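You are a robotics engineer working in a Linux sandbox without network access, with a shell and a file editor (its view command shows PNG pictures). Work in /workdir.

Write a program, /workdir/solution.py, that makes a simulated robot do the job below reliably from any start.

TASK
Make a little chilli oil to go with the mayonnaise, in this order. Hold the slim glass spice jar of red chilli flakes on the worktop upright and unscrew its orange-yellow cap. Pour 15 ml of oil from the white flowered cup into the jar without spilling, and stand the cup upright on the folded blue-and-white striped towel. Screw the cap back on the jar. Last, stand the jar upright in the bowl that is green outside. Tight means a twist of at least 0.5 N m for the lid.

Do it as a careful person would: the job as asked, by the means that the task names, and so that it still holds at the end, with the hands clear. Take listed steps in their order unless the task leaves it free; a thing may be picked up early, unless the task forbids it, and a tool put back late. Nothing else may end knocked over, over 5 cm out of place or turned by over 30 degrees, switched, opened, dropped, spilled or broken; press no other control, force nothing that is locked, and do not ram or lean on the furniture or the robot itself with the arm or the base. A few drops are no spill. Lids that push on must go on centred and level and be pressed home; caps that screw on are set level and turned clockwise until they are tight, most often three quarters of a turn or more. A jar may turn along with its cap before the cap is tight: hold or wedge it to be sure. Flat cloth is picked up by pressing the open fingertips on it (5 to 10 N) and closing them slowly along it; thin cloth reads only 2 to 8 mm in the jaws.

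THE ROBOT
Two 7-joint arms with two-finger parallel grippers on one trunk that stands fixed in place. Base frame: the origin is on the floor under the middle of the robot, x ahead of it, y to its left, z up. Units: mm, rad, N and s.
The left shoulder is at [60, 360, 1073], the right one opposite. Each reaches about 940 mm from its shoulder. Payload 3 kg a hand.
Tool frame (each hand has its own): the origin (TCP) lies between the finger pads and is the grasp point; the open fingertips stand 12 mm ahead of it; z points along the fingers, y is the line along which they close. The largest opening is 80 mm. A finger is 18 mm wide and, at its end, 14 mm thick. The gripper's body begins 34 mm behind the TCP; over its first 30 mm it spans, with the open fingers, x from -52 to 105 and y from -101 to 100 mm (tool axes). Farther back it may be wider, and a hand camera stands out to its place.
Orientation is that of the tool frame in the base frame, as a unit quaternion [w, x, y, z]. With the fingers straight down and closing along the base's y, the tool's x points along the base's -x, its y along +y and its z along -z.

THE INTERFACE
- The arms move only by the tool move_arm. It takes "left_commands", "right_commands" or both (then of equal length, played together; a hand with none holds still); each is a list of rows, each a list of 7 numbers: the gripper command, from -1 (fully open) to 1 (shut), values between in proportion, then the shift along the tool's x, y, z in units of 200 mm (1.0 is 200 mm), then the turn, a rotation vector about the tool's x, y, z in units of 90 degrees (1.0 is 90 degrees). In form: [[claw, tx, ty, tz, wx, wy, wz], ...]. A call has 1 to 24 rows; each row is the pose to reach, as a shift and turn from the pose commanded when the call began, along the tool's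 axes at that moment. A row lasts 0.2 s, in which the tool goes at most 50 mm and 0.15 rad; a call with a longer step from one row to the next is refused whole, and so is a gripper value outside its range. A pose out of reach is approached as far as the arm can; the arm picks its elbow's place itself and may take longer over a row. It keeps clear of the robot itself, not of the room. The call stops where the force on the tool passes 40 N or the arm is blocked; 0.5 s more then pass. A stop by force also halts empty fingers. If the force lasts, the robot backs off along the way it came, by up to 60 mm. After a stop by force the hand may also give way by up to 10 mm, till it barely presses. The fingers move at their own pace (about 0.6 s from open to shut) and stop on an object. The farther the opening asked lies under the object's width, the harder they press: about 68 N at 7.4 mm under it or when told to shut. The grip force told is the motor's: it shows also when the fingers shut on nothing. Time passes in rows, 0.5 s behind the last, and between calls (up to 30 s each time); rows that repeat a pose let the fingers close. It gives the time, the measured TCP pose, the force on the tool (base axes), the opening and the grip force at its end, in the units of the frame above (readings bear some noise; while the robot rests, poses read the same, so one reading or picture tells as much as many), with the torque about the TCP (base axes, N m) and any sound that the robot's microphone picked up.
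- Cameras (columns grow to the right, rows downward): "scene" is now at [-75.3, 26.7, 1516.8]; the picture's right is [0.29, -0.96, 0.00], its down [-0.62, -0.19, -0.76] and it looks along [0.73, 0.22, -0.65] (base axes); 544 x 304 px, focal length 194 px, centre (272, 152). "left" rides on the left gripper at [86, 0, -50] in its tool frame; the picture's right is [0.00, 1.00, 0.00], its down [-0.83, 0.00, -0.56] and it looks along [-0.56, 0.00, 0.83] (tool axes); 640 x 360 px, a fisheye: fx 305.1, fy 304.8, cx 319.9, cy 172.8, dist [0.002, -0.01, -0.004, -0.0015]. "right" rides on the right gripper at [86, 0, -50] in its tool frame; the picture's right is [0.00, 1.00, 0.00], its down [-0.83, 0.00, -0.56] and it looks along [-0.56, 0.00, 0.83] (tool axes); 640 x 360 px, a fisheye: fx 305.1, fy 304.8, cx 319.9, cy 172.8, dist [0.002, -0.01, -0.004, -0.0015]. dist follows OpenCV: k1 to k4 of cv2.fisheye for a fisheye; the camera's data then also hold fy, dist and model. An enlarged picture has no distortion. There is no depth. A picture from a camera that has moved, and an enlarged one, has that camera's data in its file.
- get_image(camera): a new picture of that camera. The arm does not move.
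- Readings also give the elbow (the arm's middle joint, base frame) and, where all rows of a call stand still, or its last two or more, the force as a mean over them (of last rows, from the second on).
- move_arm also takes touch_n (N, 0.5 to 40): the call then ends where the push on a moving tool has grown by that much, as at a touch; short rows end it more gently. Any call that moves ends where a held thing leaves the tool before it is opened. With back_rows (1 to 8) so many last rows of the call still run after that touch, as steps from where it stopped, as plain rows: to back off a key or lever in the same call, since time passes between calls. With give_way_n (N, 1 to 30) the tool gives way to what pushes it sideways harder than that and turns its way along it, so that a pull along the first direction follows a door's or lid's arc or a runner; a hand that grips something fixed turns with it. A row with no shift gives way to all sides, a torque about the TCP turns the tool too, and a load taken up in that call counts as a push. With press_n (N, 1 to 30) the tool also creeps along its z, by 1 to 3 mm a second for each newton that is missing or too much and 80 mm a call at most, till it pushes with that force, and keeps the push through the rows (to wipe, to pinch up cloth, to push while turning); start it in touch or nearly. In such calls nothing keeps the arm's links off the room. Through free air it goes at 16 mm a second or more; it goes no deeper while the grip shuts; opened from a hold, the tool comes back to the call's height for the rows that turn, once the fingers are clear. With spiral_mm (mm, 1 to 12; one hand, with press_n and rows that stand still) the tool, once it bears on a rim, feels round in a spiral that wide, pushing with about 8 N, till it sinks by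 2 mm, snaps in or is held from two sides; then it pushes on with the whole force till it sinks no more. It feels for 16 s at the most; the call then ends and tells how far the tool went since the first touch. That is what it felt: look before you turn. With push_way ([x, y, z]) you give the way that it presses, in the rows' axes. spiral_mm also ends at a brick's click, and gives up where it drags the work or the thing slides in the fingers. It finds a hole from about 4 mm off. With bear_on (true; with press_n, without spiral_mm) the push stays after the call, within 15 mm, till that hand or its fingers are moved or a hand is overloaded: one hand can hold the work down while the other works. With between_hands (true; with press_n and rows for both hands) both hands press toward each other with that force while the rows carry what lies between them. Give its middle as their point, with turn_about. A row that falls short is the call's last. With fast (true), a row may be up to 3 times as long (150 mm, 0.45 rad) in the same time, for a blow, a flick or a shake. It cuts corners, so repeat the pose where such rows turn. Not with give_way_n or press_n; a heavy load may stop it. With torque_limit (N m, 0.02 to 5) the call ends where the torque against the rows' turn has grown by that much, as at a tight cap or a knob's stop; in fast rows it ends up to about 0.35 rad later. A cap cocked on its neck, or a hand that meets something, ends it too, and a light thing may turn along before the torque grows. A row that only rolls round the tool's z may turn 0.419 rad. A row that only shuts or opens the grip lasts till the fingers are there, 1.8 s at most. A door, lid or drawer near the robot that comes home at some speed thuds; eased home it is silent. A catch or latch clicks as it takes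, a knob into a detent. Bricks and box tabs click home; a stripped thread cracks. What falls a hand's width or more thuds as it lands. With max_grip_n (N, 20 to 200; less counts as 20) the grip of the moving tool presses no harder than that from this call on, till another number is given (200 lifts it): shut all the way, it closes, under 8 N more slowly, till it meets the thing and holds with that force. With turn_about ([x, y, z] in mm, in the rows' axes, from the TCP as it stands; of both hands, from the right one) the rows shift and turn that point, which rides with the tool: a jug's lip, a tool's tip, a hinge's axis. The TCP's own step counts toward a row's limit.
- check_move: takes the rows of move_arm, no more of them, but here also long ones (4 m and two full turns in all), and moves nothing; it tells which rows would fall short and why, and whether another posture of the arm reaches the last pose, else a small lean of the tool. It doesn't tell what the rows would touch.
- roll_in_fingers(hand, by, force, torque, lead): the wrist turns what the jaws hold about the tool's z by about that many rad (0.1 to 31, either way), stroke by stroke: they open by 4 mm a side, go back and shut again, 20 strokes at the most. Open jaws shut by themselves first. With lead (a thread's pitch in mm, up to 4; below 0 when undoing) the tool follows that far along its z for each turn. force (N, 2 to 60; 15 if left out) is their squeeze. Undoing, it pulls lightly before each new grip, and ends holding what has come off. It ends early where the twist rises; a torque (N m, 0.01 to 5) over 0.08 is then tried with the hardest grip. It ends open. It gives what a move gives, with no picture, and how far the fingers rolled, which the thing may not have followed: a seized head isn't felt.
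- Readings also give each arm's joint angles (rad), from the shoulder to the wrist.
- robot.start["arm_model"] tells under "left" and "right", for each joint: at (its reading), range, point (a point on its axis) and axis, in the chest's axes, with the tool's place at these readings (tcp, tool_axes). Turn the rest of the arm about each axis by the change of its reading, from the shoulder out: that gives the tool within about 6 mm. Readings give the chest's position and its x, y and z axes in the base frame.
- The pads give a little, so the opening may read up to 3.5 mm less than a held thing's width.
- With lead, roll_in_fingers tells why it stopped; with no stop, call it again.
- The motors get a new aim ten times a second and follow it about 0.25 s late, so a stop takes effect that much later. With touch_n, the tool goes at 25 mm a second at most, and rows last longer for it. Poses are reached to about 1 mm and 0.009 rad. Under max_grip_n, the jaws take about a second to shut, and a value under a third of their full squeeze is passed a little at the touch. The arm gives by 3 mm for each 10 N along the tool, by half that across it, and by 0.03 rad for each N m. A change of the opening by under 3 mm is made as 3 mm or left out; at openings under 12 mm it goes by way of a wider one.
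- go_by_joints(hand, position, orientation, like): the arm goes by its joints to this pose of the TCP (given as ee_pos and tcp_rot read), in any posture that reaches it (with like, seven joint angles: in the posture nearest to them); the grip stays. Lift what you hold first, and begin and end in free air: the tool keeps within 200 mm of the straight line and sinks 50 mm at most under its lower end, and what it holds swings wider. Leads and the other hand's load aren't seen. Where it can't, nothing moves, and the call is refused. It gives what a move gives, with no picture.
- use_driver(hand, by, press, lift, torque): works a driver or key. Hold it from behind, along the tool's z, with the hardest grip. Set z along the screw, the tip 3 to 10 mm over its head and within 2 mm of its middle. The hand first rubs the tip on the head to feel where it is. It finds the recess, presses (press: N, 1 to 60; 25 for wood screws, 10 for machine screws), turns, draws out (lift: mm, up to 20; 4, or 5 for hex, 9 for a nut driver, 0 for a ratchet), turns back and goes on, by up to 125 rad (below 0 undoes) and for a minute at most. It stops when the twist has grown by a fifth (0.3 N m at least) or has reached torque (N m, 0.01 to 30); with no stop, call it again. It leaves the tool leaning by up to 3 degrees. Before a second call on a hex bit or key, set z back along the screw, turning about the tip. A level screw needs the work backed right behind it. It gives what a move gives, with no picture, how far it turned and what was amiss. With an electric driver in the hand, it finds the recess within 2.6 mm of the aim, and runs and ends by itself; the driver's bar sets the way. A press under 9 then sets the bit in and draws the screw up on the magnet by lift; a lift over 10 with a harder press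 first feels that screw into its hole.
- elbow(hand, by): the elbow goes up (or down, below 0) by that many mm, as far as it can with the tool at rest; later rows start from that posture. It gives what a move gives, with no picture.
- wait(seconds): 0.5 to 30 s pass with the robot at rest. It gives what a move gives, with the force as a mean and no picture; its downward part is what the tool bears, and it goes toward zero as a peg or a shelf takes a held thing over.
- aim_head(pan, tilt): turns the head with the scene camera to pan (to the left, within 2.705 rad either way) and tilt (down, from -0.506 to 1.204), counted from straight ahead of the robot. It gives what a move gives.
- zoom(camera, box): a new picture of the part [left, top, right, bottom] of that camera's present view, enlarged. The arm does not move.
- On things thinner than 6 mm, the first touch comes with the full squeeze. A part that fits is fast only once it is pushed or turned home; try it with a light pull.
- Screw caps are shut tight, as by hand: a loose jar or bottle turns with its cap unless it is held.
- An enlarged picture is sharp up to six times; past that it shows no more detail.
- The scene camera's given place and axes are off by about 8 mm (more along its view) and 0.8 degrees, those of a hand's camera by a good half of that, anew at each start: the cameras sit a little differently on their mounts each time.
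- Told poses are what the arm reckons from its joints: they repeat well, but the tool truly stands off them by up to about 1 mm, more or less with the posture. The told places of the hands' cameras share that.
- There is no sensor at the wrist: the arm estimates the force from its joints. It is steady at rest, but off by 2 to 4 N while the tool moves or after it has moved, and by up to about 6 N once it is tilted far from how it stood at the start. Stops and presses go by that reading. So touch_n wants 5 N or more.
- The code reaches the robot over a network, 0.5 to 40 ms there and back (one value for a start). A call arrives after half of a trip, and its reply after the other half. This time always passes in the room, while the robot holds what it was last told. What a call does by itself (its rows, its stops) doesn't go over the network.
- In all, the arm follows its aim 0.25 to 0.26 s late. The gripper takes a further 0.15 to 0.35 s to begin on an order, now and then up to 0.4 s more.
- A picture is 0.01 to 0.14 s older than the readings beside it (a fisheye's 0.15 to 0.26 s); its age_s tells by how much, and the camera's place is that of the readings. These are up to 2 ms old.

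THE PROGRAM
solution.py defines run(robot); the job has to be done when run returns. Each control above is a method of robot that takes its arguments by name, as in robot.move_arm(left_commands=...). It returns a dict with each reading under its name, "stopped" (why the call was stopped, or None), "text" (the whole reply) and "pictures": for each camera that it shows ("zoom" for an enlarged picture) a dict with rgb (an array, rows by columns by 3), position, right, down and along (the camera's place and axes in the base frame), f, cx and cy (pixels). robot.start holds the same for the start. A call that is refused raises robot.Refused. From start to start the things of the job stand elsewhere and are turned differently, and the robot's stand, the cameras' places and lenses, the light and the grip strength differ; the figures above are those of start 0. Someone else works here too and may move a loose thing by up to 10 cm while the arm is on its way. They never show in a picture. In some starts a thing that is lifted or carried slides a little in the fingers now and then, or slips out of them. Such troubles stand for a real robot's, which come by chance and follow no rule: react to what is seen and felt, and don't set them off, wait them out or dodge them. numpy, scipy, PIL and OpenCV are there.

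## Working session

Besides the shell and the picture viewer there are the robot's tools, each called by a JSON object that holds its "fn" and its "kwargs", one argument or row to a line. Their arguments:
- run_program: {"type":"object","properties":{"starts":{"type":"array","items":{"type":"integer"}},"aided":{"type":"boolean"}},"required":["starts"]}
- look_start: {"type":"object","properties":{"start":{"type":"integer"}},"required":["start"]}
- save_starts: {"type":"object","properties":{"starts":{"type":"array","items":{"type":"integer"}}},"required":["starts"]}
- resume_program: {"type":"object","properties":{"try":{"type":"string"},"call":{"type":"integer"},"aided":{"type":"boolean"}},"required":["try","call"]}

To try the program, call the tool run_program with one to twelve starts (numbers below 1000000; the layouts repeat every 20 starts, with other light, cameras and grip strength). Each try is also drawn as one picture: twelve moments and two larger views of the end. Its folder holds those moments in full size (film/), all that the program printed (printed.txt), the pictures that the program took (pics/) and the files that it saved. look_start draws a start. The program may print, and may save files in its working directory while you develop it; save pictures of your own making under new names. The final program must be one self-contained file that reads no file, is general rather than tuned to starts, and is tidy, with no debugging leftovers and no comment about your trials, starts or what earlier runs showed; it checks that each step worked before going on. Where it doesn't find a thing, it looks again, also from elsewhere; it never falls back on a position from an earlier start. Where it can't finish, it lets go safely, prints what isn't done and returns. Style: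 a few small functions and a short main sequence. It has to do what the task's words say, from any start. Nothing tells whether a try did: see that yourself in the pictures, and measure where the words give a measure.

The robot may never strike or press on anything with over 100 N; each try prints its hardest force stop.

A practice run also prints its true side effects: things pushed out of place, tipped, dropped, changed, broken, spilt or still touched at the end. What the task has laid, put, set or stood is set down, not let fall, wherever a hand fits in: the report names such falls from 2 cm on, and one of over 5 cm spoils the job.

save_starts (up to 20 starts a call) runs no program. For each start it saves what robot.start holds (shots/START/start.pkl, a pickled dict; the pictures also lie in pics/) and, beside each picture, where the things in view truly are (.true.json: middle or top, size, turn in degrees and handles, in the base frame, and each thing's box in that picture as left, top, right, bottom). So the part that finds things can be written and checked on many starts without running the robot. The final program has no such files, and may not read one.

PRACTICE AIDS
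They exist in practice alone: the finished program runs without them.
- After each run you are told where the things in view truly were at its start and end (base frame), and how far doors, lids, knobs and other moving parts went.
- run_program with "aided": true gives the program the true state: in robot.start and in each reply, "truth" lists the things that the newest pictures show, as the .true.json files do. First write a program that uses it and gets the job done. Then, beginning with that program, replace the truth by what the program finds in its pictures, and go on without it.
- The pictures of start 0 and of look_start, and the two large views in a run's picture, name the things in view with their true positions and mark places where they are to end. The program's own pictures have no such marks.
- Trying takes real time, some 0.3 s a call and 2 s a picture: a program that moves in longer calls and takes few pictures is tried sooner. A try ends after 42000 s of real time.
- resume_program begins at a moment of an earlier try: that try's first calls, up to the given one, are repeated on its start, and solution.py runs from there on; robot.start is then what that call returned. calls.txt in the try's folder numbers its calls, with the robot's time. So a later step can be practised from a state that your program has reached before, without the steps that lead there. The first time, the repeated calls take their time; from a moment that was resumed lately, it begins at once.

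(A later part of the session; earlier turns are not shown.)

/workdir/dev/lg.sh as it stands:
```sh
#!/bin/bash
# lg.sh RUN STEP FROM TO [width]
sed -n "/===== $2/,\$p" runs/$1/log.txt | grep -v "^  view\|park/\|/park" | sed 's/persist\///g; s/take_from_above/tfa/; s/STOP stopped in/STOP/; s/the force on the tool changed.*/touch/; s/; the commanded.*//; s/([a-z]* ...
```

```bash
cd /workdir && dev/lg.sh 034_start161 open_jar 1 75 190
```

```text
===== open_jar
31.7 l sight/travel/_sounds [612.4 104.8 1088.2 270.3 83.9] op 80.0 F [-4.4 2.5 -3. ] Mz 0.89 q [-64 61 88 124 39 36 69] 
33.4 l sight/travel/_sounds [612.8 104.2 969.2 270.2 83.8] op 80.0 F [-3.6 3.5 -4. ] Mz 0.88 q [-59 69 77 123 35 33 58] 
 spot jar 1 [612.1 40.5 994. ] tight err 0.5 -0.1
34.6 l open_jar/grip_jar_and_cap/take/grip/_sounds [612.7 104.2 969.2 270.2 83.8] op 53.0 F [-3.5 3.4 -4.1] Mz 0.87 q [-59 69 77 123 35 33 58] 
35.7 l take/travel/_sounds [612.5 103.2 970. 269.7 84.3] op 53.0 F [-3.1 3.1 -2.6] Mz 0.91 q [-59 70 77 123 35 34 58] 
37.0 l grip_jar_and_cap/take/_sounds [611.6 79.1 966.2 270.3 83.9] op 53.0 F [-3.2 2.1 -2.8] Mz 0.85 q [-56 70 77 122 36 30 57] 
39.4 l grip_jar_and_cap/take/_sounds [612. 42.9 962.9 269.7 83.9] op 53.0 F [-2.5 1.6 -3.2] Mz 0.78 q [-50 72 77 120 37 27 57] {'touch_n': 12} 
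40.5 l open_jar/grip_jar_and_cap/take/grip/_sounds [612. 43. 963. 269.7 83.9] op 41.2 F [-2.3 1.8 -3.6] Mz 0.68 q [-50 72 77 120 37 27 57] 
44.0 r sight/travel/_sounds [592. -26.3 1090.2 253. -25.1] op 80.0 F [-0.6 -1.1 0.8] Mz -0.01 q [-47 63 97 112 -58 61 -8] 
 spot jar 1 [612.3 41.7 994. ] tight err -0.8 -0.1
45.2 r open_jar/grip_jar_and_cap/take/grip/_sounds [592. -26.3 1090.2 253. -25.1] op 53.0 F [-0.5 -1.1 1. ] Mz -0.01 q [-47 63 97 112 -58 61 -8] 
47.5 r take/travel/_sounds [576.7 12. 1090.7 219.9 -49.9] op 53.0 F [-0.4 -1.3 0.3] Mz -0.1 q [-50 47 90 124 -98 29 59] 
48.8 r take/travel/_sounds [576.8 12.1 1035.6 220. -50.2] op 53.0 F [0.7 -0.7 0.9] Mz 0.11 q [-45 49 83 124 -109 27 68] 
50.1 r grip_jar_and_cap/take/_sounds [592.3 25.1 1020. 220. -49.9] op 53.0 F [-0.2 -1.1 0.9] Mz 0.03 q [-41 51 79 120 -111 27 68] 
52.4 r grip_jar_and_cap/take/_sounds [611.9 41.3 997.3 220.1 -49.8] op 53.0 F [0.7 -0.7 1. ] Mz -0.01 q [-35 55 75 115 -113 28 68] {'touch_n': 12} 
54.0 r open_jar/grip_jar_and_cap/take/grip/_sounds [612. 41.1 997.4 220.1 -49.8] op 38.6 F [0.8 -0.8 1.1] Mz -0.02 q [-35 55 75 115 -113 28 68] 
57.9 r unscrew/turn_cap/_sounds [611.8 41.4 998.3 286.1 -49.8] op 38.6 F [1.2 -0.6 -0.2] Mz -0.11 q [-36 83 88 102 -45 52 -55] 
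58.8 r open_jar/unscrew/regrip/grip/_sounds [611.8 41.4 998.4 286.1 -49.8] op 48.6 F [1. -0.3 -0.3] Mz -0.07 q [-36 83 88 102 -45 52 -55] 
62.1 r unscrew/regrip/_sounds [612.3 41.4 998. 220.1 -49.9] op 48.6 F [0.1 -0.6 1. ] Mz 0.08 q [-12 30 43 110 -110 4 86] 
63.7 r open_jar/unscrew/regrip/grip/_sounds [612.3 41.5 998.1 220. -49.9] op 38.8 F [-0.1 -0.5 1.1] Mz 0.03 q [-12 30 43 110 -110 4 86] 
67.7 r unscrew/turn_cap/_sounds [611.7 41.3 999. 286. -49.8] op 38.8 F [1.4 -0.5 0.8] Mz -0.27 q [-36 83 88 102 -44 51 -55] 
68.8 r open_jar/unscrew/regrip/grip/_sounds [611.6 41.3 999. 286. -49.8] op 48.8 F [0.8 -0.8 0.7] Mz -0.26 q [-36 83 88 102 -44 51 -55] 
72.2 r unscrew/regrip/_sounds [611.6 41.9 999.6 220. -50.2] op 48.8 F [1.1 -1. 1. ] Mz 0.1 q [40 22 -13 122 -43 -18 37] 
73.6 r open_jar/unscrew/regrip/grip/_sounds [612.1 41. 998.5 219.9 -50.2] op 38.8 F [1.2 -1.3 1.1] Mz 0.12 q [41 22 -13 122 -42 -18 37] 
77.6 r unscrew/turn_cap/_sounds [611.5 41.3 999.3 286.2 -49.9] op 38.8 F [1.3 -2.4 0.8] Mz -0.27 q [-36 83 88 102 -44 52 -56] 
78.7 r open_jar/unscrew/regrip/grip/_sounds [611.5 41.3 999.3 286.1 -50.4] op 48.8 F [1.3 -1.9 0.4] Mz -0.25 q [-36 83 88 102 -44 52 -56] 
82.0 r unscrew/regrip/_sounds [612. 41.6 1000.1 220. -50.4] op 48.8 F [0.3 -1.2 -0.1] Mz 0.0 q [38 21 -10 123 -36 -18 30] 
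84.1 r open_jar/unscrew/regrip/grip/_sounds [612.2 41.3 999.7 220. -50.4] op 38.8 F [0.9 -1.2 0.3] Mz 0.02 q [38 21 -10 123 -36 -18 30] 
88.0 r unscrew/turn_cap/_sounds [611.7 41.3 1000.3 286.1 -50.3] op 38.8 F [0.7 -2.1 0.8] Mz -0.29 q [-36 83 88 102 -43 51 -56] 
89.2 r open_jar/unscrew/regrip/grip/_sounds [611.7 41.3 1000.4 286.1 -50.3] op 48.8 F [0.8 -2.1 0.5] Mz -0.26 q [-36 83 88 102 -43 51 -56] 
91.8 r unscrew/regrip/_sounds [610.6 41.9 995.9 232.2 -50.2] op 48.8 F [0.6 -0.6 -0.1] Mz -0.02 q [-2 29 28 114 -76 -13 47] STOP row 10 the arm was blocked
92.8 r clear_hands/let_go/grip/_sounds [610.2 42.6 995.9 232.3 -50.1] op 62.8 F [0.5 -0.3 -0.1] Mz -0.03 q [-2 29 28 114 -76 -13 47] 
94.7 r clear_hands/let_go/_sounds [582.6 5.8 1034.1 232.3 -50.1] op 62.8 F [1.2 -0.8 -0.6] Mz -0.05 q [-30 26 56 124 -75 -7 40] 
95.8 r clear_hands/let_go/grip/_sounds [582.6 5.8 1034.1 232.4 -50.1] op 79.6 F [1.2 -0.9 -0.5] Mz -0.04 q [-30 26 56 124 -75 -7 40] 
96.9 l clear_hands/let_go/grip/_sounds [612.1 42.9 963. 269.7 83.8] op 55.2 F [-2.7 1.8 -3.8] Mz 0.95 q [-50 72 77 120 37 27 57] 
98.8 l clear_hands/let_go/_sounds [612.3 102.9 969.4 269.7 83.8] op 55.2 F [-2.7 1.7 -2.1] Mz 0.73 q [-58 68 76 123 36 34 58] 
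99.9 l clear_hands/let_go/grip/_sounds [612.3 102.8 969.4 269.8 83.8] op 80.0 F [-2.7 1.8 -2.1] Mz 0.72 q [-58 68 76 123 36 34 58] 
114.2 r survey/travel/_sounds [539.6 -189.3 1219.8 180.1 30. ] op 79.6 F [0.3 -1.5 1.9] Mz -0.02 q [-40 26 73 79 -8 118 35] 
116.3 l survey/travel/_sounds [539.9 259.6 1221.4 180. 29.9] op 80.0 F [-0.9 0.7 -2. ] Mz 0.12 q [-54 33 87 83 -16 120 34] 
118.3 r survey/travel/_sounds [610. -119.8 1219.8 180. 8.3] op 79.6 F [-1. -0.5 1.2] Mz 0.09 q [-29 27 69 77 -20 99 37] 
120.2 l survey/travel/_sounds [639.8 209.8 1219.6 180. 4. ] op 80.0 F [-1.4 0.3 -0.8] Mz 0.1 q [-46 33 84 81 -31 98 34] 
 spot jar 4 [611.7 41. 998. ] loose err 0.3 -0.0
 spot jar 4 [611.7 41. 998. ] loose err 0.3 -0.0
 spot cap 4 NOT 
 spot towel 4 [526.4 386. 917. ] err -0.4 -4.0
 spot cup 4 [514.2 -188.9 985. ] 128.0 err 1.1 0.4
 spot bowl 4 [424. -449.5 968. ] err 1.0 -1.5
138.0 l sight/travel/_sounds [611. 102.1 1091.3 269.8 83.9] op 80.0 F [-2.5 1.9 -2.4] Mz 0.74 q [-63 52 86 123 49 41 62] 
139.9 l sight/travel/_sounds [611.6 102.9 969.1 269.7 84.4] op 80.0 F [-1.9 0.5 -2.9] Mz 0.7 q [-56 63 74 122 45 38 52] 
 spot jar 1 [612. 41.3 998. ] loose err -0.3 -0.0
141.1 l open_jar/grip_jar_and_cap/take/grip/_sounds [611.6 103. 969.1 269.7 84.4] op 53.0 F [-1.8 0.6 -3. ] Mz 0.7 q [-56 63 74 122 45 38 52] 
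142.2 l take/travel/_sounds [611.8 104.2 969.6 270.3 83.9] op 53.0 F [-2.4 1.8 -3.6] Mz 0.7 q [-57 62 74 122 46 37 52] 
143.6 l grip_jar_and_cap/take/_sounds [612.2 78.9 966.4 269.7 83.9] op 53.0 F [-3.7 0.8 -4.5] Mz 0.86 q [-53 63 74 121 47 35 51] 
145.8 l grip_jar_and_cap/take/_sounds [612.3 44.8 963.4 270.2 83.9] op 53.0 F [-3.5 1.7 -1.4] Mz 0.75 q [-49 65 74 120 48 31 50] {'touch_n': 12} 
147.4 l open_jar/grip_jar_and_cap/take/grip/_sounds [612.3 44.7 963.4 270.3 83.9] op 41.2 F [-3.7 1.8 -1.4] Mz 0.79 q [-49 65 74 120 48 31 50] 
151.0 r sight/travel/_sounds [591. -25.1 1089.3 253.2 -24.8] op 79.6 F [0.4 -0.2 0.9] Mz -0.05 q [-47 63 97 112 -58 61 -8] 
 spot jar 1 [611.6 39.4 998. ] loose err 1.6 -0.1
152.2 r open_jar/grip_jar_and_cap/take/grip/_sounds [591. -25.3 1089.3 253.2 -24.8] op 52.8 F [0.3 -0.3 0.9] Mz -0.05 q [-47 63 97 112 -58 61 -8] 
154.4 r take/travel/_sounds [576.6 10. 1090.7 220. -50.1] op 52.8 F [0.4 -0.7 0.3] Mz 0.01 q [-50 47 90 124 -98 28 60] 
155.8 r take/travel/_sounds [576.6 10. 1035.5 219.9 -50.1] op 52.8 F [-0.4 -0.3 0.1] Mz -0.03 q [-46 50 83 124 -110 27 68] 
157.1 r grip_jar_and_cap/take/_sounds [591. 21.9 1019.9 220. -50.4] op 52.8 F [0.3 -0.9 1. ] Mz -0.01 q [-41 52 80 121 -112 28 69] 
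159.4 r grip_jar_and_cap/take/_sounds [611.3 39.4 997.9 220.1 -50.1] op 52.8 F [0.7 -0.6 0.6] Mz 0.11 q [-35 55 76 115 -114 28 68] {'touch_n': 12} 
160.8 r open_jar/grip_jar_and_cap/take/grip/_sounds [610.9 39.6 998.1 220. -49.7] op 38.6 F [0.4 -0.3 0.8] Mz 0.03 q [-35 55 76 115 -113 28 67] 
164.7 r unscrew/turn_cap/_sounds [611.3 39.3 998.4 285.9 -49.6] op 38.6 F [2.1 -0.8 0.1] Mz -0.11 q [-36 83 88 103 -45 52 -55] 
165.6 r open_jar/unscrew/regrip/grip/_sounds [611.2 39.3 998.4 285.9 -49.6] op 48.6 F [0.7 -1.3 0.1] Mz -0.12 q [-36 83 88 103 -45 52 -55] 
169.0 r unscrew/regrip/_sounds [611.2 39.7 998.8 220.2 -49.4] op 48.6 F [1.2 -0.4 0.5] Mz 0.11 q [39 22 -12 121 -47 -17 41] 
170.2 r open_jar/unscrew/regrip/grip/_sounds [611.1 39.8 998.6 220.1 -49.4] op 38.8 F [1.1 -0.4 0.7] Mz 0.11 q [39 22 -12 121 -47 -17 41] 
174.2 r unscrew/turn_cap/_sounds [611.6 39.2 998.5 286.3 -49.7] op 38.8 F [1.1 -0.6 0.7] Mz -0.25 q [-36 83 88 102 -45 52 -55] 
175.3 r open_jar/unscrew/regrip/grip/_sounds [611.4 39.2 998.9 286.3 -49.7] op 48.8 F [0.4 -1.3 0.4] Mz -0.18 q [-36 83 88 102 -45 52 -55] 
178.5 r unscrew/regrip/_sounds [611.7 39.3 999.3 220. -49.5] op 48.8 F [0.2 -0.1 0.6] Mz -0.17 q [-11 29 42 110 -108 3 86] 
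180.1 r open_jar/unscrew/regrip/grip/_sounds [611.2 39.5 999.4 220. -49.5] op 38.6 F [-0.4 0.9 0.2] Mz -0.21 q [-11 29 42 111 -108 3 86] 
184.1 r unscrew/turn_cap/_sounds [611.7 39.3 999.4 286. -49.8] op 38.6 F [0.3 0.4 0.2] Mz -0.2 q [-36 83 88 102 -44 51 -55] 
185.0 r open_jar/unscrew/regrip/grip/_sounds [610.6 39.1 999.5 286. -49.8] op 48.6 F [-0.6 -0.5 -0.1] Mz -0.25 q [-36 83 88 103 -44 51 -55] 
188.4 r unscrew/regrip/_sounds [611.2 39.8 1000.6 220.3 -49.9] op 48.6 F [-0.5 -0.3 -0.5] Mz -0.12 q [38 21 -11 122 -44 -18 37] 
```

```bash
cd /workdir && dev/lg.sh 034_start161 shut_jar 1 120 150 | grep -n "tighten\|seat\|set_down"
```

```text
14:414.5 r put_cap_on/seat_cap/_sounds [610.9 40.5 1020.7 216.4 -0.3] op 38.0 F [-2. -0.1 1.2] Mz 0.14 q [-15 52 74 87 -51 79 26] 
15:415.7 r seat_cap/set_down/_sounds [612.4 40.7 1014.7 215.9 0.1] op 38.0 F [-0.9 -0.5 1.6] Mz 0.12 q [-14 52 73 87 -50 79 26] {'touch_n': 10} STOP row 
16:417.0 r put_cap_on/seat_cap/_sounds [613.4 40.8 1021.1 215.9 0.1] op 38.0 F [-0.5 -1.1 0.4] Mz -0.06 q [-14 52 73 86 -50 79 26] 
17:418.3 r seat_cap/set_down/_sounds [612. 39.9 1014.7 216. 0.1] op 38.0 F [-0.2 -1.1 1.8] Mz 0.06 q [-14 52 72 87 -50 78 26] {'touch_n': 10} STOP row 2 
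18:419.6 r put_cap_on/seat_cap/_sounds [612.7 41.6 1020.9 215.9 0.1] op 38.0 F [-1.1 -0.9 1.1] Mz -0.12 q [-14 52 73 86 -50 79 26] 
19:420.9 r seat_cap/set_down/_sounds [612.3 41.6 1014.7 215.9 0.1] op 38.0 F [0.2 -1.5 1. ] Mz 0.09 q [-14 52 72 87 -50 78 26] {'touch_n': 10} STOP row 3
20:422.2 r put_cap_on/seat_cap/_sounds [611.4 41.5 1020.7 215.9 0.1] op 38.0 F [-0.3 -1.4 0.8] Mz -0.01 q [-14 51 72 87 -49 79 26] 
21:423.6 r seat_cap/set_down/_sounds [611.1 40.6 1009.4 215.9 0.1] op 38.0 F [-0.9 -0.5 0.5] Mz 0.19 q [-14 52 72 88 -50 77 26] {'touch_n': 10} 
22:425.9 r seat_cap/set_down/_sounds [611.2 41. 1003.6 215.9 -0.3] op 38.0 F [-0.1 -0.6 2.1] Mz 0.08 q [-14 52 71 89 -50 76 27] {'touch_n': 6} STOP row 9
43:463.6 r tighten/turn_cap/_sounds [612. 39.6 1000.1 278.1 -50.2] op 38.6 F [0.9 -1.4 0.5] Mz -0.08 q [-38 79 85 107 -46 42 -48] 
44:464.9 r tighten/turn_cap/_sounds [611.9 39.8 1000. 270. -50.2] op 38.4 F [0.8 -2.1 0.3] Mz -0.17 q [-39 75 83 111 -49 33 -39] 
45:466.2 r tighten/turn_cap/_sounds [611.8 39.7 999.9 261.7 -50.3] op 38.4 F [0.7 -0.7 0.2] Mz -0.14 q [-39 70 79 114 -54 24 -26] 
46:467.5 r tighten/turn_cap/_sounds [611.9 39.5 999.8 253.5 -50.1] op 38.4 F [-0.2 -1. 0. ] Mz -0.2 q [-37 61 74 116 -58 15 -13] 
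47:468.8 r tighten/turn_cap/_sounds [611.7 39.6 999.7 245. -50.2] op 38.4 F [-0.6 0. 2.5] Mz 0.0 q [-32 49 65 117 -62 4 4] 
48:470.1 r tighten/turn_cap/_sounds [611.6 39.7 999.7 236.9 -50. ] op 38.4 F [-2. 0.6 0.7] Mz -0.22 q [-20 36 50 118 -63 -6 22] 
49:471.4 r tighten/turn_cap/_sounds [611.4 39.4 999.7 228.5 -50.2] op 38.4 F [-2.2 -0.5 3.5] Mz 0.03 q [8 24 19 120 -55 -15 33] 
50:472.7 r tighten/turn_cap/_sounds [611.1 39.5 999.4 220.4 -50.2] op 38.4 F [-1.4 0.4 3.4] Mz -0.06 q [34 21 -5 124 -34 -18 28] 
51:473.6 r shut_jar/tighten/regrip/grip/_sounds [612.5 38.9 998.4 220.1 -50.1] op 49.6 F [0.7 -0.5 -0.1] Mz -0.04 q [35 21 -6 124 -34 -18 27] 
52:476.9 r tighten/regrip/_sounds [611.5 38.7 999.1 286.2 -50.2] op 49.6 F [0.5 0.2 0.6] Mz -0.21 q [-36 83 88 103 -44 51 -56] 
53:478.5 r shut_jar/tighten/regrip/grip/_sounds [612.2 38.9 999.2 286. -50.2] op 38.2 F [1.3 0.5 0.3] Mz -0.21 q [-36 83 88 102 -44 51 -56] 
54:479.8 r tighten/turn_cap/_sounds [612.1 39.1 999.1 278.1 -50.2] op 38.2 F [1.7 -1.8 0.7] Mz -0.16 q [-38 80 86 107 -47 43 -47] 
55:481.1 r tighten/turn_cap/_sounds [611.8 39.1 999. 269.7 -50.2] op 38.2 F [1.5 -1.7 0.4] Mz -0.12 q [-39 76 83 111 -51 33 -37] 
56:482.4 r tighten/turn_cap/_sounds [611.7 39.1 998.9 261.7 -50.2] op 38.2 F [1.4 -1.3 1.1] Mz -0.11 q [-39 70 79 114 -54 24 -26] 
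57:483.7 r tighten/turn_cap/_sounds [611.5 39.2 998.6 253.2 -50.3] op 38.2 F [1.2 0. 0.7] Mz -0.06 q [-37 61 74 116 -58 14 -12] 
58:485.0 r tighten/turn_cap/_sounds [611.7 39. 998.5 245. -50.1] op 38.2 F [-2. 0. 0.4] Mz -0.18 q [-33 50 66 117 -63 5 5] 
59:486.3 r tighten/turn_cap/_sounds [611.5 39.3 998.5 236.6 -50.1] op 38.2 F [-1.3 -0.3 0.6] Mz -0.06 q [-20 36 50 117 -66 -6 25] 
60:487.6 r tighten/turn_cap/_sounds [611. 39.2 998.5 228.5 -50.1] op 38.2 F [-1.6 0.1 0.6] Mz 0.02 q [10 24 17 119 -58 -16 36] 
61:488.9 r tighten/turn_cap/_sounds [610.9 39.1 998.6 220.6 -50.2] op 38.2 F [-0.8 0.9 1.3] Mz 0.0 q [36 21 -7 123 -37 -18 30] 
62:490.0 r shut_jar/tighten/regrip/grip/_sounds [612.1 38.5 998.7 220. -50. ] op 49.2 F [1.4 -0.2 0.6] Mz -0.09 q [37 21 -9 123 -36 -17 30] 
63:493.3 r tighten/regrip/_sounds [611.1 38.9 998.5 286. -50.2] op 49.2 F [0.5 -0.7 0.5] Mz -0.24 q [-37 83 88 103 -44 51 -56] 
64:494.8 r shut_jar/tighten/regrip/grip/_sounds [611.8 38.9 998.6 286. -50.2] op 38.2 F [1.5 -0.4 0.3] Mz -0.23 q [-36 83 88 103 -44 51 -56] 
65:496.1 r tighten/turn_cap/_sounds [611.7 39. 998.5 278. -50.3] op 38.2 F [1.4 -1.9 0.5] Mz -0.31 q [-38 81 86 107 -47 42 -47] 
66:497.4 r tighten/turn_cap/_sounds [611.6 38.9 998.4 270. -50.4] op 38.2 F [1.8 -0.9 0.4] Mz -0.29 q [-39 77 83 111 -52 34 -37] 
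67:498.7 r tighten/turn_cap/_sounds [611.5 38.7 998.3 261.4 -50.4] op 38.2 F [0.5 0.7 0.6] Mz -0.22 q [-39 71 79 114 -56 24 -25] 
68:500.0 r tighten/turn_cap/_sounds [611.9 39. 998.2 253.3 -50.2] op 38.2 F [-1.6 0.2 0.6] Mz -0.14 q [-38 63 75 116 -62 16 -10] 
69:501.3 r tighten/turn_cap/_sounds [611.6 39.2 998.1 244.9 -50.4] op 38.2 F [-2.5 -0.1 0.5] Mz -0.11 q [-33 51 66 117 -67 6 8] 
70:502.6 r tighten/turn_cap/_sounds [611.4 39. 998.1 236.7 -50.2] op 38.2 F [-1.7 1.4 0.3] Mz -0.11 q [-21 37 51 116 -72 -5 29] 
71:504.0 r tighten/turn_cap/_sounds [610.6 38.9 998.2 228.5 -50.4] op 38.2 F [-0.2 1.2 1.7] Mz -0.06 q [16 24 9 118 -63 -18 43] 
72:505.3 r tighten/turn_cap/_sounds [610.8 39. 998.1 220.3 -50.3] op 38.2 F [-1.3 1.6 1.3] Mz -0.08 q [38 22 -11 123 -41 -19 35] 
73:506.4 r shut_jar/tighten/regrip/grip/_sounds [611.4 38.7 997.4 220.2 -50.3] op 49.2 F [0. -0.8 1.1] Mz -0.15 q [40 22 -13 123 -40 -19 34] 
74:509.8 r tighten/regrip/_sounds [611.7 38.3 998.3 286. -50.5] op 49.2 F [1.5 -1.7 0.6] Mz -0.06 q [-37 84 89 102 -45 52 -55] 
75:511.2 r shut_jar/tighten/regrip/grip/_sounds [612. 38.3 998.3 286. -50.5] op 38.2 F [2.6 -1.5 0.8] Mz -0.08 q [-37 84 89 102 -45 52 -55] 
76:512.5 r tighten/turn_cap/_sounds [611.8 38.2 998.2 278.1 -50.5] op 38.2 F [1.8 -1.3 0.6] Mz -0.15 q [-39 82 86 107 -49 43 -47] 
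77:513.8 r tighten/turn_cap/_sounds [611.3 37.9 998.2 269.7 -50.7] op 38.2 F [1.6 0.7 0.4] Mz -0.18 q [-40 78 83 111 -53 34 -37] 
78:515.1 r tighten/turn_cap/_sounds [611.4 38.1 998.1 261.7 -50.7] op 38.2 F [1. -0.4 0.1] Mz -0.05 q [-40 72 80 114 -58 25 -25] 
79:516.4 r tighten/turn_cap/_sounds [611.3 38.2 997.9 253.2 -50.5] op 38.2 F [-2.6 0.5 1.5] Mz -0.18 q [-38 63 75 116 -62 16 -10] 
80:517.7 r tighten/turn_cap/_sounds [610.8 38.2 997.5 245. -50.5] op 38.2 F [-1.1 0.7 0. ] Mz -0.04 q [-34 53 67 116 -69 6 8] 
81:519.0 r tighten/turn_cap/_sounds [610.3 38.6 997.5 237.1 -50.6] op 38.2 F [-1.9 0.2 2.5] Mz 0.07 q [-22 39 52 115 -77 -4 33] 
82:520.4 r tighten/turn_cap/_sounds [609.7 38.3 997.5 229.5 -50.7] op 38.2 F [-2.2 1.4 5. ] Mz 0.37 q [-16 34 45 109 -106 -3 73] 
83:521.7 r tighten/turn_cap/_sounds [609.8 38.6 997.5 221.6 -50.7] op 38.2 F [-2.6 1.6 3. ] Mz 0.75 q [-19 34 51 111 -113 6 85] 
84:524.2 r shut_jar/tighten/regrip/grip/_sounds [609.6 38.3 997.3 222.4 -50.6] op 49.2 F [0.1 -1.1 0.9] Mz -0.06 q [-19 34 51 111 -112 5 84] 
85:527.5 r tighten/regrip/_sounds [611.3 37.8 997.1 286.1 -49.5] op 49.2 F [0.1 -1.3 0.6] Mz -0.21 q [-37 84 88 103 -46 52 -55] 
86:529.1 r shut_jar/tighten/regrip/grip/_sounds [611.8 37.7 997.2 286.2 -49.5] op 38.0 F [1.4 -1. 0.6] Mz -0.19 q [-37 84 88 103 -46 52 -55] 
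87:530.4 r tighten/turn_cap/_sounds [611.3 37.9 997.1 279.7 -49.5] op 38.0 F [1.7 -1.6 1.6] Mz 0.79 q [-38 82 87 106 -49 45 -48] 
88:531.7 r tighten/turn_cap/_sounds [611.3 37.2 997.4 270.7 -49.3] op 38.0 F [-0.1 -2.7 1.9] Mz 0.27 q [-39 77 84 111 -52 36 -37] 
89:533.0 r tighten/turn_cap/_sounds [610.5 37.4 997.4 263.8 -49.1] op 38.0 F [-1. -3.2 1.6] Mz 1.26 q [-40 73 81 113 -56 28 -28] 
113:586.1 r stand_jar_in_bowl/set_down/_sounds [425. -449.5 1009. 165.9 0. ] op 39.2 F [-0.6 -0.9 -0.8] Mz 0.21 q [-55 -33 41 153 26 56 -20] {'touch_n': 1
114:588.2 r stand_jar_in_bowl/set_down/_sounds [424.7 -449.5 1004.7 166.4 0. ] op 39.2 F [-0.9 -0.6 1.8] Mz 0.09 q [-56 -33 42 154 27 55 -21] {'touch_n': 
```

```bash
cd /workdir && dev/lg.sh 034_start163 shut_jar 1 95 130 | sed 's/\/_sounds//; s/Mz.*\] {/{/' | cut -c1-130; grep -n "view" runs/034_start163/log.txt | sed -n 20,60p | cut -c1-230 | grep cap_rot | tail -22
```

```text
===== shut_jar
350.0 r sight/travel [660.8 0. 1089. 210.7 0.1] op 80.0 F [0.1 0.8 -0.7] Mz 0.04 q [-11 44 64 75 -39 84 20] 
351.7 r sight/travel [661.6 -0.9 975.5 211.1 0. ] op 80.0 F [-0.3 0.3 -0.4] Mz 0.06 q [-12 50 61 85 -45 72 23] 
 spot cap 1 [661.2 -0.2 909. ] err -0.1 -0.3
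352.8 r put_cap_on/tfa/take/grip [661.6 -0.9 975.5 211.1 0. ] op 53.0 F [-0.5 0.4 -0.5] Mz 0.06 q [-12 50 61 85 -45 72 23]
353.9 r take/travel [661.3 0.2 974.6 211.1 0. ] op 53.0 F [1.1 0.2 0.1] Mz 0.05 q [-12 50 61 85 -45 72 23] 
355.2 r tfa/take [661. -0.2 950.2 210.6 0.1] op 53.0 F [-0.3 0.3 -1.6] Mz 0.0 q [-12 51 59 86 -46 70 24] 
357.6 r tfa/take [660.7 -0.4 915. 210.6 -0.1] op 53.0 F [-0.8 0.3 -0.6] {'touch_n': 12}
359.2 r put_cap_on/tfa/take/grip [660.8 -0.4 915.1 211.1 -0.1] op 38.1 F [-0.8 0.4 -0.2] Mz 0.06 q [-11 53 57 87 -47 66 24
362.3 r put_cap_on/carry [661.1 0.3 1029.3 210.6 0. ] op 38.1 F [0.2 0.4 -0.4] Mz -0.07 q [-12 47 63 81 -42 77 22] 
366.1 r sight_mouth/carry [592.1 131.1 1028.5 222.6 -0. ] op 37.7 F [0.9 0.5 -0.5] Mz 0.04 q [4 51 62 73 -44 81 21] 
 spot jar 1 [555.4 96.8 1000. ] open err 4.1 -0.6
368.5 r put_cap_on/carry [555.4 96.2 1028.9 223.1 -0.1] op 37.7 F [-0.1 -0.6 -0.5] Mz 0.06 q [-8 45 68 89 -42 75 23] 
369.8 r put_cap_on/seat_cap [555.5 97.6 1021.2 222.7 -0.2] op 37.7 F [0.7 0. -2. ] Mz 0.09 q [-7 45 67 90 -43 74 24] 
371.1 r seat_cap/set_down [555.1 97.1 1015.5 222.7 -0.5] op 37.7 F [-0.4 0.3 0.4] {'touc
372.2 r put_cap_on/seat_cap [556.8 97.4 1020.4 222.7 0.1] op 37.7 F [-0.1 0.4 -0.6] Mz -0.03 q [-6 45 67 89 -43 75 23] 
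373.5 r seat_cap/set_down [556.6 97.6 1015.4 222.7 -0.4] op 37.7 F [-0.5 0.9 -0.1] {'tou
374.6 r put_cap_on/seat_cap [556.4 97.5 1021.1 222.7 0.2] op 37.7 F [-0.4 -0.6 -0.7] Mz -0.02 q [-7 45 67 89 -42 74 23] 
375.9 r seat_cap/set_down [555.7 98.8 1015.3 222.6 -0.4] op 37.7 F [0.1 0.4 0. ] {'touch
377.1 r put_cap_on/seat_cap [554.8 97.6 1021.3 222.6 -0. ] op 37.7 F [-1.4 0.7 -0.5] Mz 0.03 q [-7 44 66 90 -42 74 23] 
378.4 r seat_cap/set_down [555.2 98.3 1015.4 223.1 -0.4] op 37.7 F [-0.6 -0.1 0.5] {'tou
379.5 r put_cap_on/seat_cap [554.7 97.1 1020.3 222.6 0. ] op 37.7 F [0.9 -0.2 -0.7] Mz 0.02 q [-7 44 66 90 -41 74 23] 
380.8 r seat_cap/set_down [554.3 96.2 1015.4 222.5 -0.1] op 37.7 F [0.3 -0.7 0.5] {'touc
381.9 r put_cap_on/seat_cap [554.8 96.2 1020.5 222.5 -0.1] op 37.7 F [0.1 0.2 -0.5] Mz 0.03 q [-7 44 66 90 -41 73 23] 
383.2 r seat_cap/set_down [555. 97.2 1015.3 223.1 -0.5] op 37.7 F [-0.1 0.5 0.1] {'touch
384.4 r put_cap_on/seat_cap [556.4 95.6 1020.7 222.6 0.2] op 37.7 F [-0.5 0.4 0.3] Mz 0.03 q [-6 44 65 90 -41 74 23] 
385.7 r seat_cap/set_down [555.6 95.8 1015.5 223.1 -0.4] op 37.7 F [-0.1 -0.4 1. ] {'touc
386.8 r put_cap_on/seat_cap [557.5 96.8 1020.8 222.5 -0.1] op 37.7 F [0.3 -0.4 -0.9] Mz 0.09 q [-6 43 65 90 -41 73 23] 
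388.1 r seat_cap/set_down [557.1 97.6 1015.5 223.1 -0.1] op 37.7 F [0.6 0.3 0.1] {'touch
389.2 r put_cap_on/seat_cap [557.1 97.8 1021.1 222.5 -0.1] op 37.7 F [-0.1 0.2 -1.1] Mz -0.02 q [-6 43 65 90 -40 73 23] 
390.4 r seat_cap/set_down [557.7 98.6 1015.2 223. -0.4] op 37.7 F [0.2 0. -1.1] {'touch_
391.6 r put_cap_on/seat_cap [556.2 98.1 1020.7 223. -0.2] op 37.7 F [-0.6 0.3 -0.8] Mz -0.01 q [-6 43 65 90 -40 72 22] 
392.8 r seat_cap/set_down [556.8 99.8 1014.7 222.5 0. ] op 37.7 F [-0.2 0.5 0.5] {'touch
394.1 r put_cap_on/seat_cap [555.5 99.1 1021.3 222.5 -0.1] op 37.7 F [0.2 0.4 -0.6] Mz -0.02 q [-5 43 64 90 -40 73 22] 
395.5 r seat_cap/set_down [555.4 99.1 1015.1 223. -0.5] op 37.7 F [0.5 0.7 -0.8] {'touch
396.8 r put_cap_on/seat_cap [553.9 98.6 1020.5 223.1 -0.1] op 37.7 F [-0.5 0.4 -1.7] Mz -0.05 q [-5 42 64 90 -39 72 22] 
398.1 r seat_cap/set_down [554.6 98.8 1015. 222.5 -0.1] op 37.7 F [0.4 0.2 -0.5] {'touch
399.4 r put_cap_on/seat_cap [553.4 97.4 1021.2 222.5 -0.1] op 37.7 F [0.7 0.4 0. ] Mz 0.03 q [-5 42 64 91 -39 72 22] 
400.7 r seat_cap/set_down [553.3 97.8 1015.3 222.9 -0.4] op 37.7 F [-0.9 -0.6 0.4] {'tou
401.8 r put_cap_on/seat_cap [554.1 96.4 1021. 222.9 0.1] op 37.7 F [-0.7 0. -1. ] Mz 0.07 q [-5 42 63 91 -39 72 21] 
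403.1 r seat_cap/set_down [552.9 96.8 1015.4 222.7 -0.5] op 37.7 F [-0.2 -0.5 1.3] {'tou
404.2 r put_cap_on/seat_cap [554.4 95. 1020.8 222.6 0.2] op 37.7 F [0.4 -0.7 -0.7] Mz 0.05 q [-5 41 63 91 -38 72 22] 
405.5 r seat_cap/set_down [553.8 96.1 1015.3 222.9 -0.4] op 37.7 F [0.5 -0.2 -0.1] {'tou
406.8 r put_cap_on/seat_cap [555.3 94.6 1020.8 222.5 0.3] op 37.7 F [-0.4 0.4 -1.3] Mz -0.04 q [-5 41 63 90 -38 72 22] 
408.1 r seat_cap/set_down [554.6 95.8 1015.2 222.9 -0.7] op 37.7 F [0.5 0.2 0.4] {'touch
409.4 r put_cap_on/seat_cap [556.6 94.7 1020.5 222.9 0.1] op 37.7 F [-0.1 -0.3 -1.2] Mz 0.03 q [-5 41 62 90 -38 72 21] 
410.7 r seat_cap/set_down [556.1 95.3 1015.3 222.7 -0.1] op 37.7 F [-0.9 0.3 0.3] {'touc
411.8 r put_cap_on/seat_cap [558.2 95.5 1020.6 222.6 -0. ] op 37.7 F [-0.5 0.1 -0.2] Mz 0.05 q [-4 41 62 90 -38 72 21] 
413.1 r seat_cap/set_down [556.4 97. 1015.2 223.1 -0.2] op 37.7 F [-0.1 0.6 -0.4] {'touc
414.4 r clear_hands [555.6 96.4 1029.2 222.6 0.1] op 37.7 F [0.3 0. -0.4] Mz 0.02 q [-4 40 62 90 -37 73 21] 
416.6 r clear_hands [591.6 131.1 1028.9 222.6 -0.2] op 37.7 F [-0.1 0.6 -0.1] Mz 0.04 q [6 48 56 74 -39 78 19] 
420.3 r clear_hands [661.9 0.7 1029.8 211.2 -0.2] op 37.7 F [-0.3 0.7 -0.8] Mz -0.07 q [-9 43 56 82 -36 74 18] 
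425.6 r clear_hands/set_down [661.2 -0.5 919.9 210.7 0.2] op 37.7 F [0.1 1.1 -0.3] {'tou
427.9 r clear_hands/set_down [661.4 -0.8 915.4 210.7 0.3] op 37.7 F [0.5 -0.2 -0.3] {'to
429.0 r clear_hands/let_go/grip [661.3 -0.8 915.3 210.7 0.3] op 51.7 F [0.2 -0.1 -0.7] Mz 0.09 q [-8 50 52 87 -42 64 22] 
430.7 r clear_hands/let_go [660.8 -0.4 975.6 210.7 0.3] op 51.7 F [-0.9 0.3 -0.8] Mz 0.01 q [-9 45 54 85 -38 69 20] 
431.9 r clear_hands/let_go/grip [660.7 -0.2 975.2 211.1 0. ] op 79.8 F [0.1 -0.3 -0.9] Mz 0.01 q [-9 45 54 85 -38 69 20] 
445.0 r survey/travel [540.2 -190.1 1221. 180. 29.8] op 79.8 F [-2. 0.9 0.5] Mz 0.06 q [-43 34 83 79 -15 119 41] 
447.2 l survey/travel [540.2 260.4 1219.2 180.1 30.1] op 80.0 F [-1.5 3.2 0.2] Mz 0.23 q [-54 34 88 83 -17 120 35] 
449.2 r survey/travel [609.3 -119.9 1219.4 179.9 8.1] op 79.8 F [-1.6 1. 0.5] Mz 0.08 q [-32 33 78 76 -27 102 42] 
451.2 l survey/travel [639.7 209.4 1219.9 179.9 4. ] op 80.0 F [-1.4 0.6 0.2] Mz -0.13 q [-46 33 84 81 -31 98 34] 
 spot jar 4 NOT loose 
 spot jar 4 [555.8 102. 1000. ] open err 2.2 2.0
 spot cap 4 [660.5 0.9 909. ] err 1.5 0.9
 spot towel 4 [668.2 221.7 917. ] err 2.8 -0.3
 spot cup 4 [665.8 216.3 1002. ] 394.8524894278794 err 0.8 -1.7
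 spot bowl 4 [630.8 -402.6 968. ] err 1.2 0.4
464.3 l sight/travel [660.1 0.5 1088.1 149. 0.3] op 80.0 F [-1. 1.9 -2. ] Mz -0.19 q [-12 47 68 75 -43 86 21] 
466.1 l sight/travel [661.3 1.3 975.5 149.1 -0.1] op 80.0 F [-0.3 1.8 -1.3] Mz -0.07 q [-14 52 65 85 -48 74 24] 
 spot cap 1 [662.6 -0.8 909. ] err -0.9 -0.3
467.3 l put_cap_on/tfa/take/grip [661.2 1.3 975.6 149.1 -0.1] op 53.0 F [-0.3 1.8 -1.3] Mz -0.07 q [-14 52 65 85 -48 74 24
468.4 l take/travel [662.3 -0.8 974.7 149.1 -0.1] op 53.0 F [-1.9 1.2 -1.7] Mz -0.06 q [-14 53 64 84 -48 74 24] 
469.8 l tfa/take [661.7 -0.8 950.3 149.1 -0.1] op 53.0 F [0.4 0.5 -0.3] Mz -0.15 q [-13 54 62 85 -49 71 25] 
472.1 l tfa/take [663.5 -0.9 915.1 149.1 -0. ] op 53.0 F [-0.3 2.2 -1.6] {'touch_n': 1
473.4 l put_cap_on/tfa/take/grip [663.5 -0.9 915. 149.1 -0. ] op 38.0 F [-0.4 2.3 -1.7] Mz -0.17 q [-13 57 61 86 -52 69 26
476.6 l put_cap_on/carry [663. -1.3 1029.2 149.1 -0. ] op 38.0 F [-0.5 1.6 -0.2] Mz -0.19 q [-13 50 66 80 -45 79 23] 
479.5 l sight_mouth/carry [595.7 81.5 1029.4 152.5 0.1] op 38.0 F [-0.9 1.9 -1.9] Mz -0.13 q [-39 39 79 107 -41 70 26] 
 spot jar 1 [558.4 100.5 1000. ] open err -0.1 0.6
481.7 l put_cap_on/carry [558.6 100.5 1029. 152.5 0.1] op 37.8 F [-1.2 0.4 -0.3] Mz -0.17 q [-49 35 87 116 -39 67 26] 
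483.0 l put_cap_on/seat_cap [558. 100.7 1020.8 152.5 0.1] op 37.8 F [1.1 0.7 0.7] Mz -0.13 q [-49 36 86 117 -40 66 27] 
484.3 l seat_cap/set_down [559. 100.8 1015. 152.6 -0.6] op 37.8 F [0.3 2.2 -1.3] {'to
485.6 l put_cap_on/seat_cap [559.2 100. 1020.8 152.5 0.1] op 37.8 F [-0.8 2.5 -0.4] Mz 0.03 q [-49 36 85 117 -39 66 27] 
487.0 l seat_cap/set_down [559.3 100.7 1009. 152.5 0.2] op 37.8 F [-0.8 2.1 -0.3] {'t
489.4 l seat_cap/set_down [559.9 100.3 1003.7 152.5 -0. ] op 37.8 F [-2.2 0.4 -0.8] {'t
490.4 l shut_jar/put_cap_on/let_go/grip [559.9 100.3 1003.6 152.5 -0. ] op 51.8 F [-2.4 0.8 -0.6] Mz -0.06 q [-47 36 83 11
492.1 l put_cap_on/let_go [559.6 100. 1063.9 152.5 -0.4] op 51.8 F [-0.8 2.2 -1.2] Mz -0.18 q [-52 33 90 114 -36 70 25] 
493.2 l shut_jar/put_cap_on/let_go/grip [559.6 100. 1063.8 152.5 -0.4] op 79.8 F [-0.8 2.2 -1.1] Mz -0.18 q [-52 33 90 114
 spot jar 1 [557.9 98.4 998. ] loose err -0.2 -0.6
503.6 l sight/travel [519.2 146.4 1089.7 310.3 84.2] op 79.8 F [-0.5 2.1 -0.6] Mz -0.01 q [-102 33 121 149 136 29 7] 
504.5 l sight/travel [516.8 146.4 1090.3 310.1 83.8] op 79.8 F [-0.7 2.8 -1.9] Mz -0.27 q [-102 34 122 149 136 28 8] 
506.4 l sight/travel [518.3 146.5 969.4 309.8 84.1] op 79.8 F [-1.6 1.8 -2. ] Mz -0.01 q [-71 9 84 153 137 59 11] 
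 spot jar 1 [557.6 100. 998. ] loose err -1.0 -0.3
507.7 l shut_jar/grip_jar_and_cap/take/grip [518.2 146.3 969.5 309.8 84.1] op 52.8 F [-1.7 1.8 -1.9] Mz -0.01 q [-71 9 84 
508.8 l take/travel [517.7 148.2 969.6 309.8 84.1] op 52.8 F [-0.8 2.2 -1. ] Mz -0.08 q [-72 10 85 153 137 58 10] 
510.1 l grip_jar_and_cap/take [533. 129.1 965.8 310.2 84.1] op 52.8 F [0. 2.9 -1.2] Mz -0.3 q [-60 16 75 149 139 54 4] 
187:  view 30 {'cap': array([661.,   0., 909.]), 'cap_rot': (-57.0, 0), 'jar': array([558., 100., 950.]), 'jar_rot': (-82.0, 0), 'cup': array([603.6, 165. , 969. ])}
193:  view 31 {'cap': array([661.,   0., 909.]), 'cap_rot': (-57.0, 0), 'jar': array([558., 100., 950.]), 'jar_rot': (-82.0, 0), 'cup': array([666.6, 219. , 985. ])}
199:  view 32 {'cap': array([661.,   0., 909.]), 'cap_rot': (-57.0, 0), 'jar': array([558., 100., 950.]), 'jar_rot': (-82.0, 0), 'cup': array([666.6, 218. , 959. ])}
206:  view 33 {'cap': array([661.,   0., 909.]), 'cap_rot': (-57.0, 0), 'jar': array([558., 100., 950.]), 'jar_rot': (-82.0, 0), 'cup': array([666.6, 218. , 959. ])}
215:  view 34 {'cap': array([ 593.,  132., 1022.]), 'cap_rot': (-37.0, 0), 'jar': array([558., 100., 950.]), 'jar_rot': (-82.0, 0), 'cup': array([666.6, 218. , 959. ])}
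266:  view 35 {'cap': array([662.,   0., 909.]), 'cap_rot': (-49.0, 0), 'jar': array([558., 100., 950.]), 'jar_rot': (-81.0, 0), 'cup': array([666.6, 218. , 959. ])}
268:  view 36 {'cap': array([662.,   0., 909.]), 'cap_rot': (-49.0, 0), 'jar': array([558., 100., 950.]), 'jar_rot': (-81.0, 0), 'cup': array([666.6, 218. , 959. ])}
270:  view 37 {'cap': array([662.,   0., 909.]), 'cap_rot': (-49.0, 0), 'jar': array([558., 100., 950.]), 'jar_rot': (-81.0, 0), 'cup': array([666.6, 218. , 959. ])}
272:  view 38 {'cap': array([662.,   0., 909.]), 'cap_rot': (-49.0, 0), 'jar': array([558., 100., 950.]), 'jar_rot': (-81.0, 0), 'cup': array([666.6, 218. , 959. ])}
283:  view 39 {'cap': array([662.,   0., 909.]), 'cap_rot': (-49.0, 0), 'jar': array([558., 100., 950.]), 'jar_rot': (-81.0, 0), 'cup': array([666.6, 218. , 959. ])}
292:  view 40 {'cap': array([ 594.,   82., 1023.]), 'cap_rot': (-46.0, 0), 'jar': array([558., 100., 950.]), 'jar_rot': (-81.0, 0), 'cup': array([666.6, 218. , 959. ])}
303:  view 41 {'cap': array([558.,  99., 998.]), 'cap_rot': (-49.0, 0), 'jar': array([558.,  99., 950.]), 'jar_rot': (-81.0, 0), 'cup': array([666.6, 218. , 959. ])}
310:  view 42 {'cap': array([558.,  99., 998.]), 'cap_rot': (-49.0, 0), 'jar': array([558.,  99., 950.]), 'jar_rot': (-81.0, 0), 'cup': array([666.6, 218. , 959. ])}
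318:  view 43 {'cap': array([558.,  99., 998.]), 'cap_rot': (-49.0, 0), 'jar': array([558.,  99., 950.]), 'jar_rot': (-81.0, 0), 'cup': array([666.6, 218. , 959. ])}
385:  view 44 {'cap': array([557.,  99., 995.]), 'cap_rot': (42.0, 0), 'jar': array([557.,  99., 950.]), 'jar_rot': (-82.0, 0), 'cup': array([666.6, 218. , 959. ])}
402:  view 45 {'cap': array([561.,  76., 995.]), 'cap_rot': (39.0, 0), 'jar': array([561.,  76., 950.]), 'jar_rot': (-85.0, 0), 'cup': array([666.6, 218. , 959. ])}
404:  view 46 {'cap': array([561.,  76., 995.]), 'cap_rot': (39.0, 0), 'jar': array([561.,  76., 950.]), 'jar_rot': (-85.0, 0), 'cup': array([666.6, 218. , 959. ])}
406:  view 47 {'cap': array([561.,  76., 995.]), 'cap_rot': (39.0, 0), 'jar': array([561.,  76., 950.]), 'jar_rot': (-85.0, 0), 'cup': array([666.6, 218. , 959. ])}
408:  view 48 {'cap': array([561.,  76., 995.]), 'cap_rot': (39.0, 0), 'jar': array([561.,  76., 950.]), 'jar_rot': (-85.0, 0), 'cup': array([666.6, 218. , 959. ])}
419:  view 49 {'cap': array([561.,  76., 995.]), 'cap_rot': (39.0, 0), 'jar': array([561.,  76., 950.]), 'jar_rot': (-85.0, 0), 'cup': array([666.6, 218. , 959. ])}
431:  view 50 {'cap': array([ 630., -396., 1081.]), 'cap_rot': (-6.0, 0), 'jar': array([ 630., -396., 1036.]), 'jar_rot': (-130.0, 0), 'cup': array([666.6, 218. , 959. ])}
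440:  view 51 {'cap': array([ 630., -405., 1003.]), 'cap_rot': (-6.0, 0), 'jar': array([ 630., -405.,  958.]), 'jar_rot': (-130.0, 0), 'cup': array([666.6, 218. , 959. ])}
```

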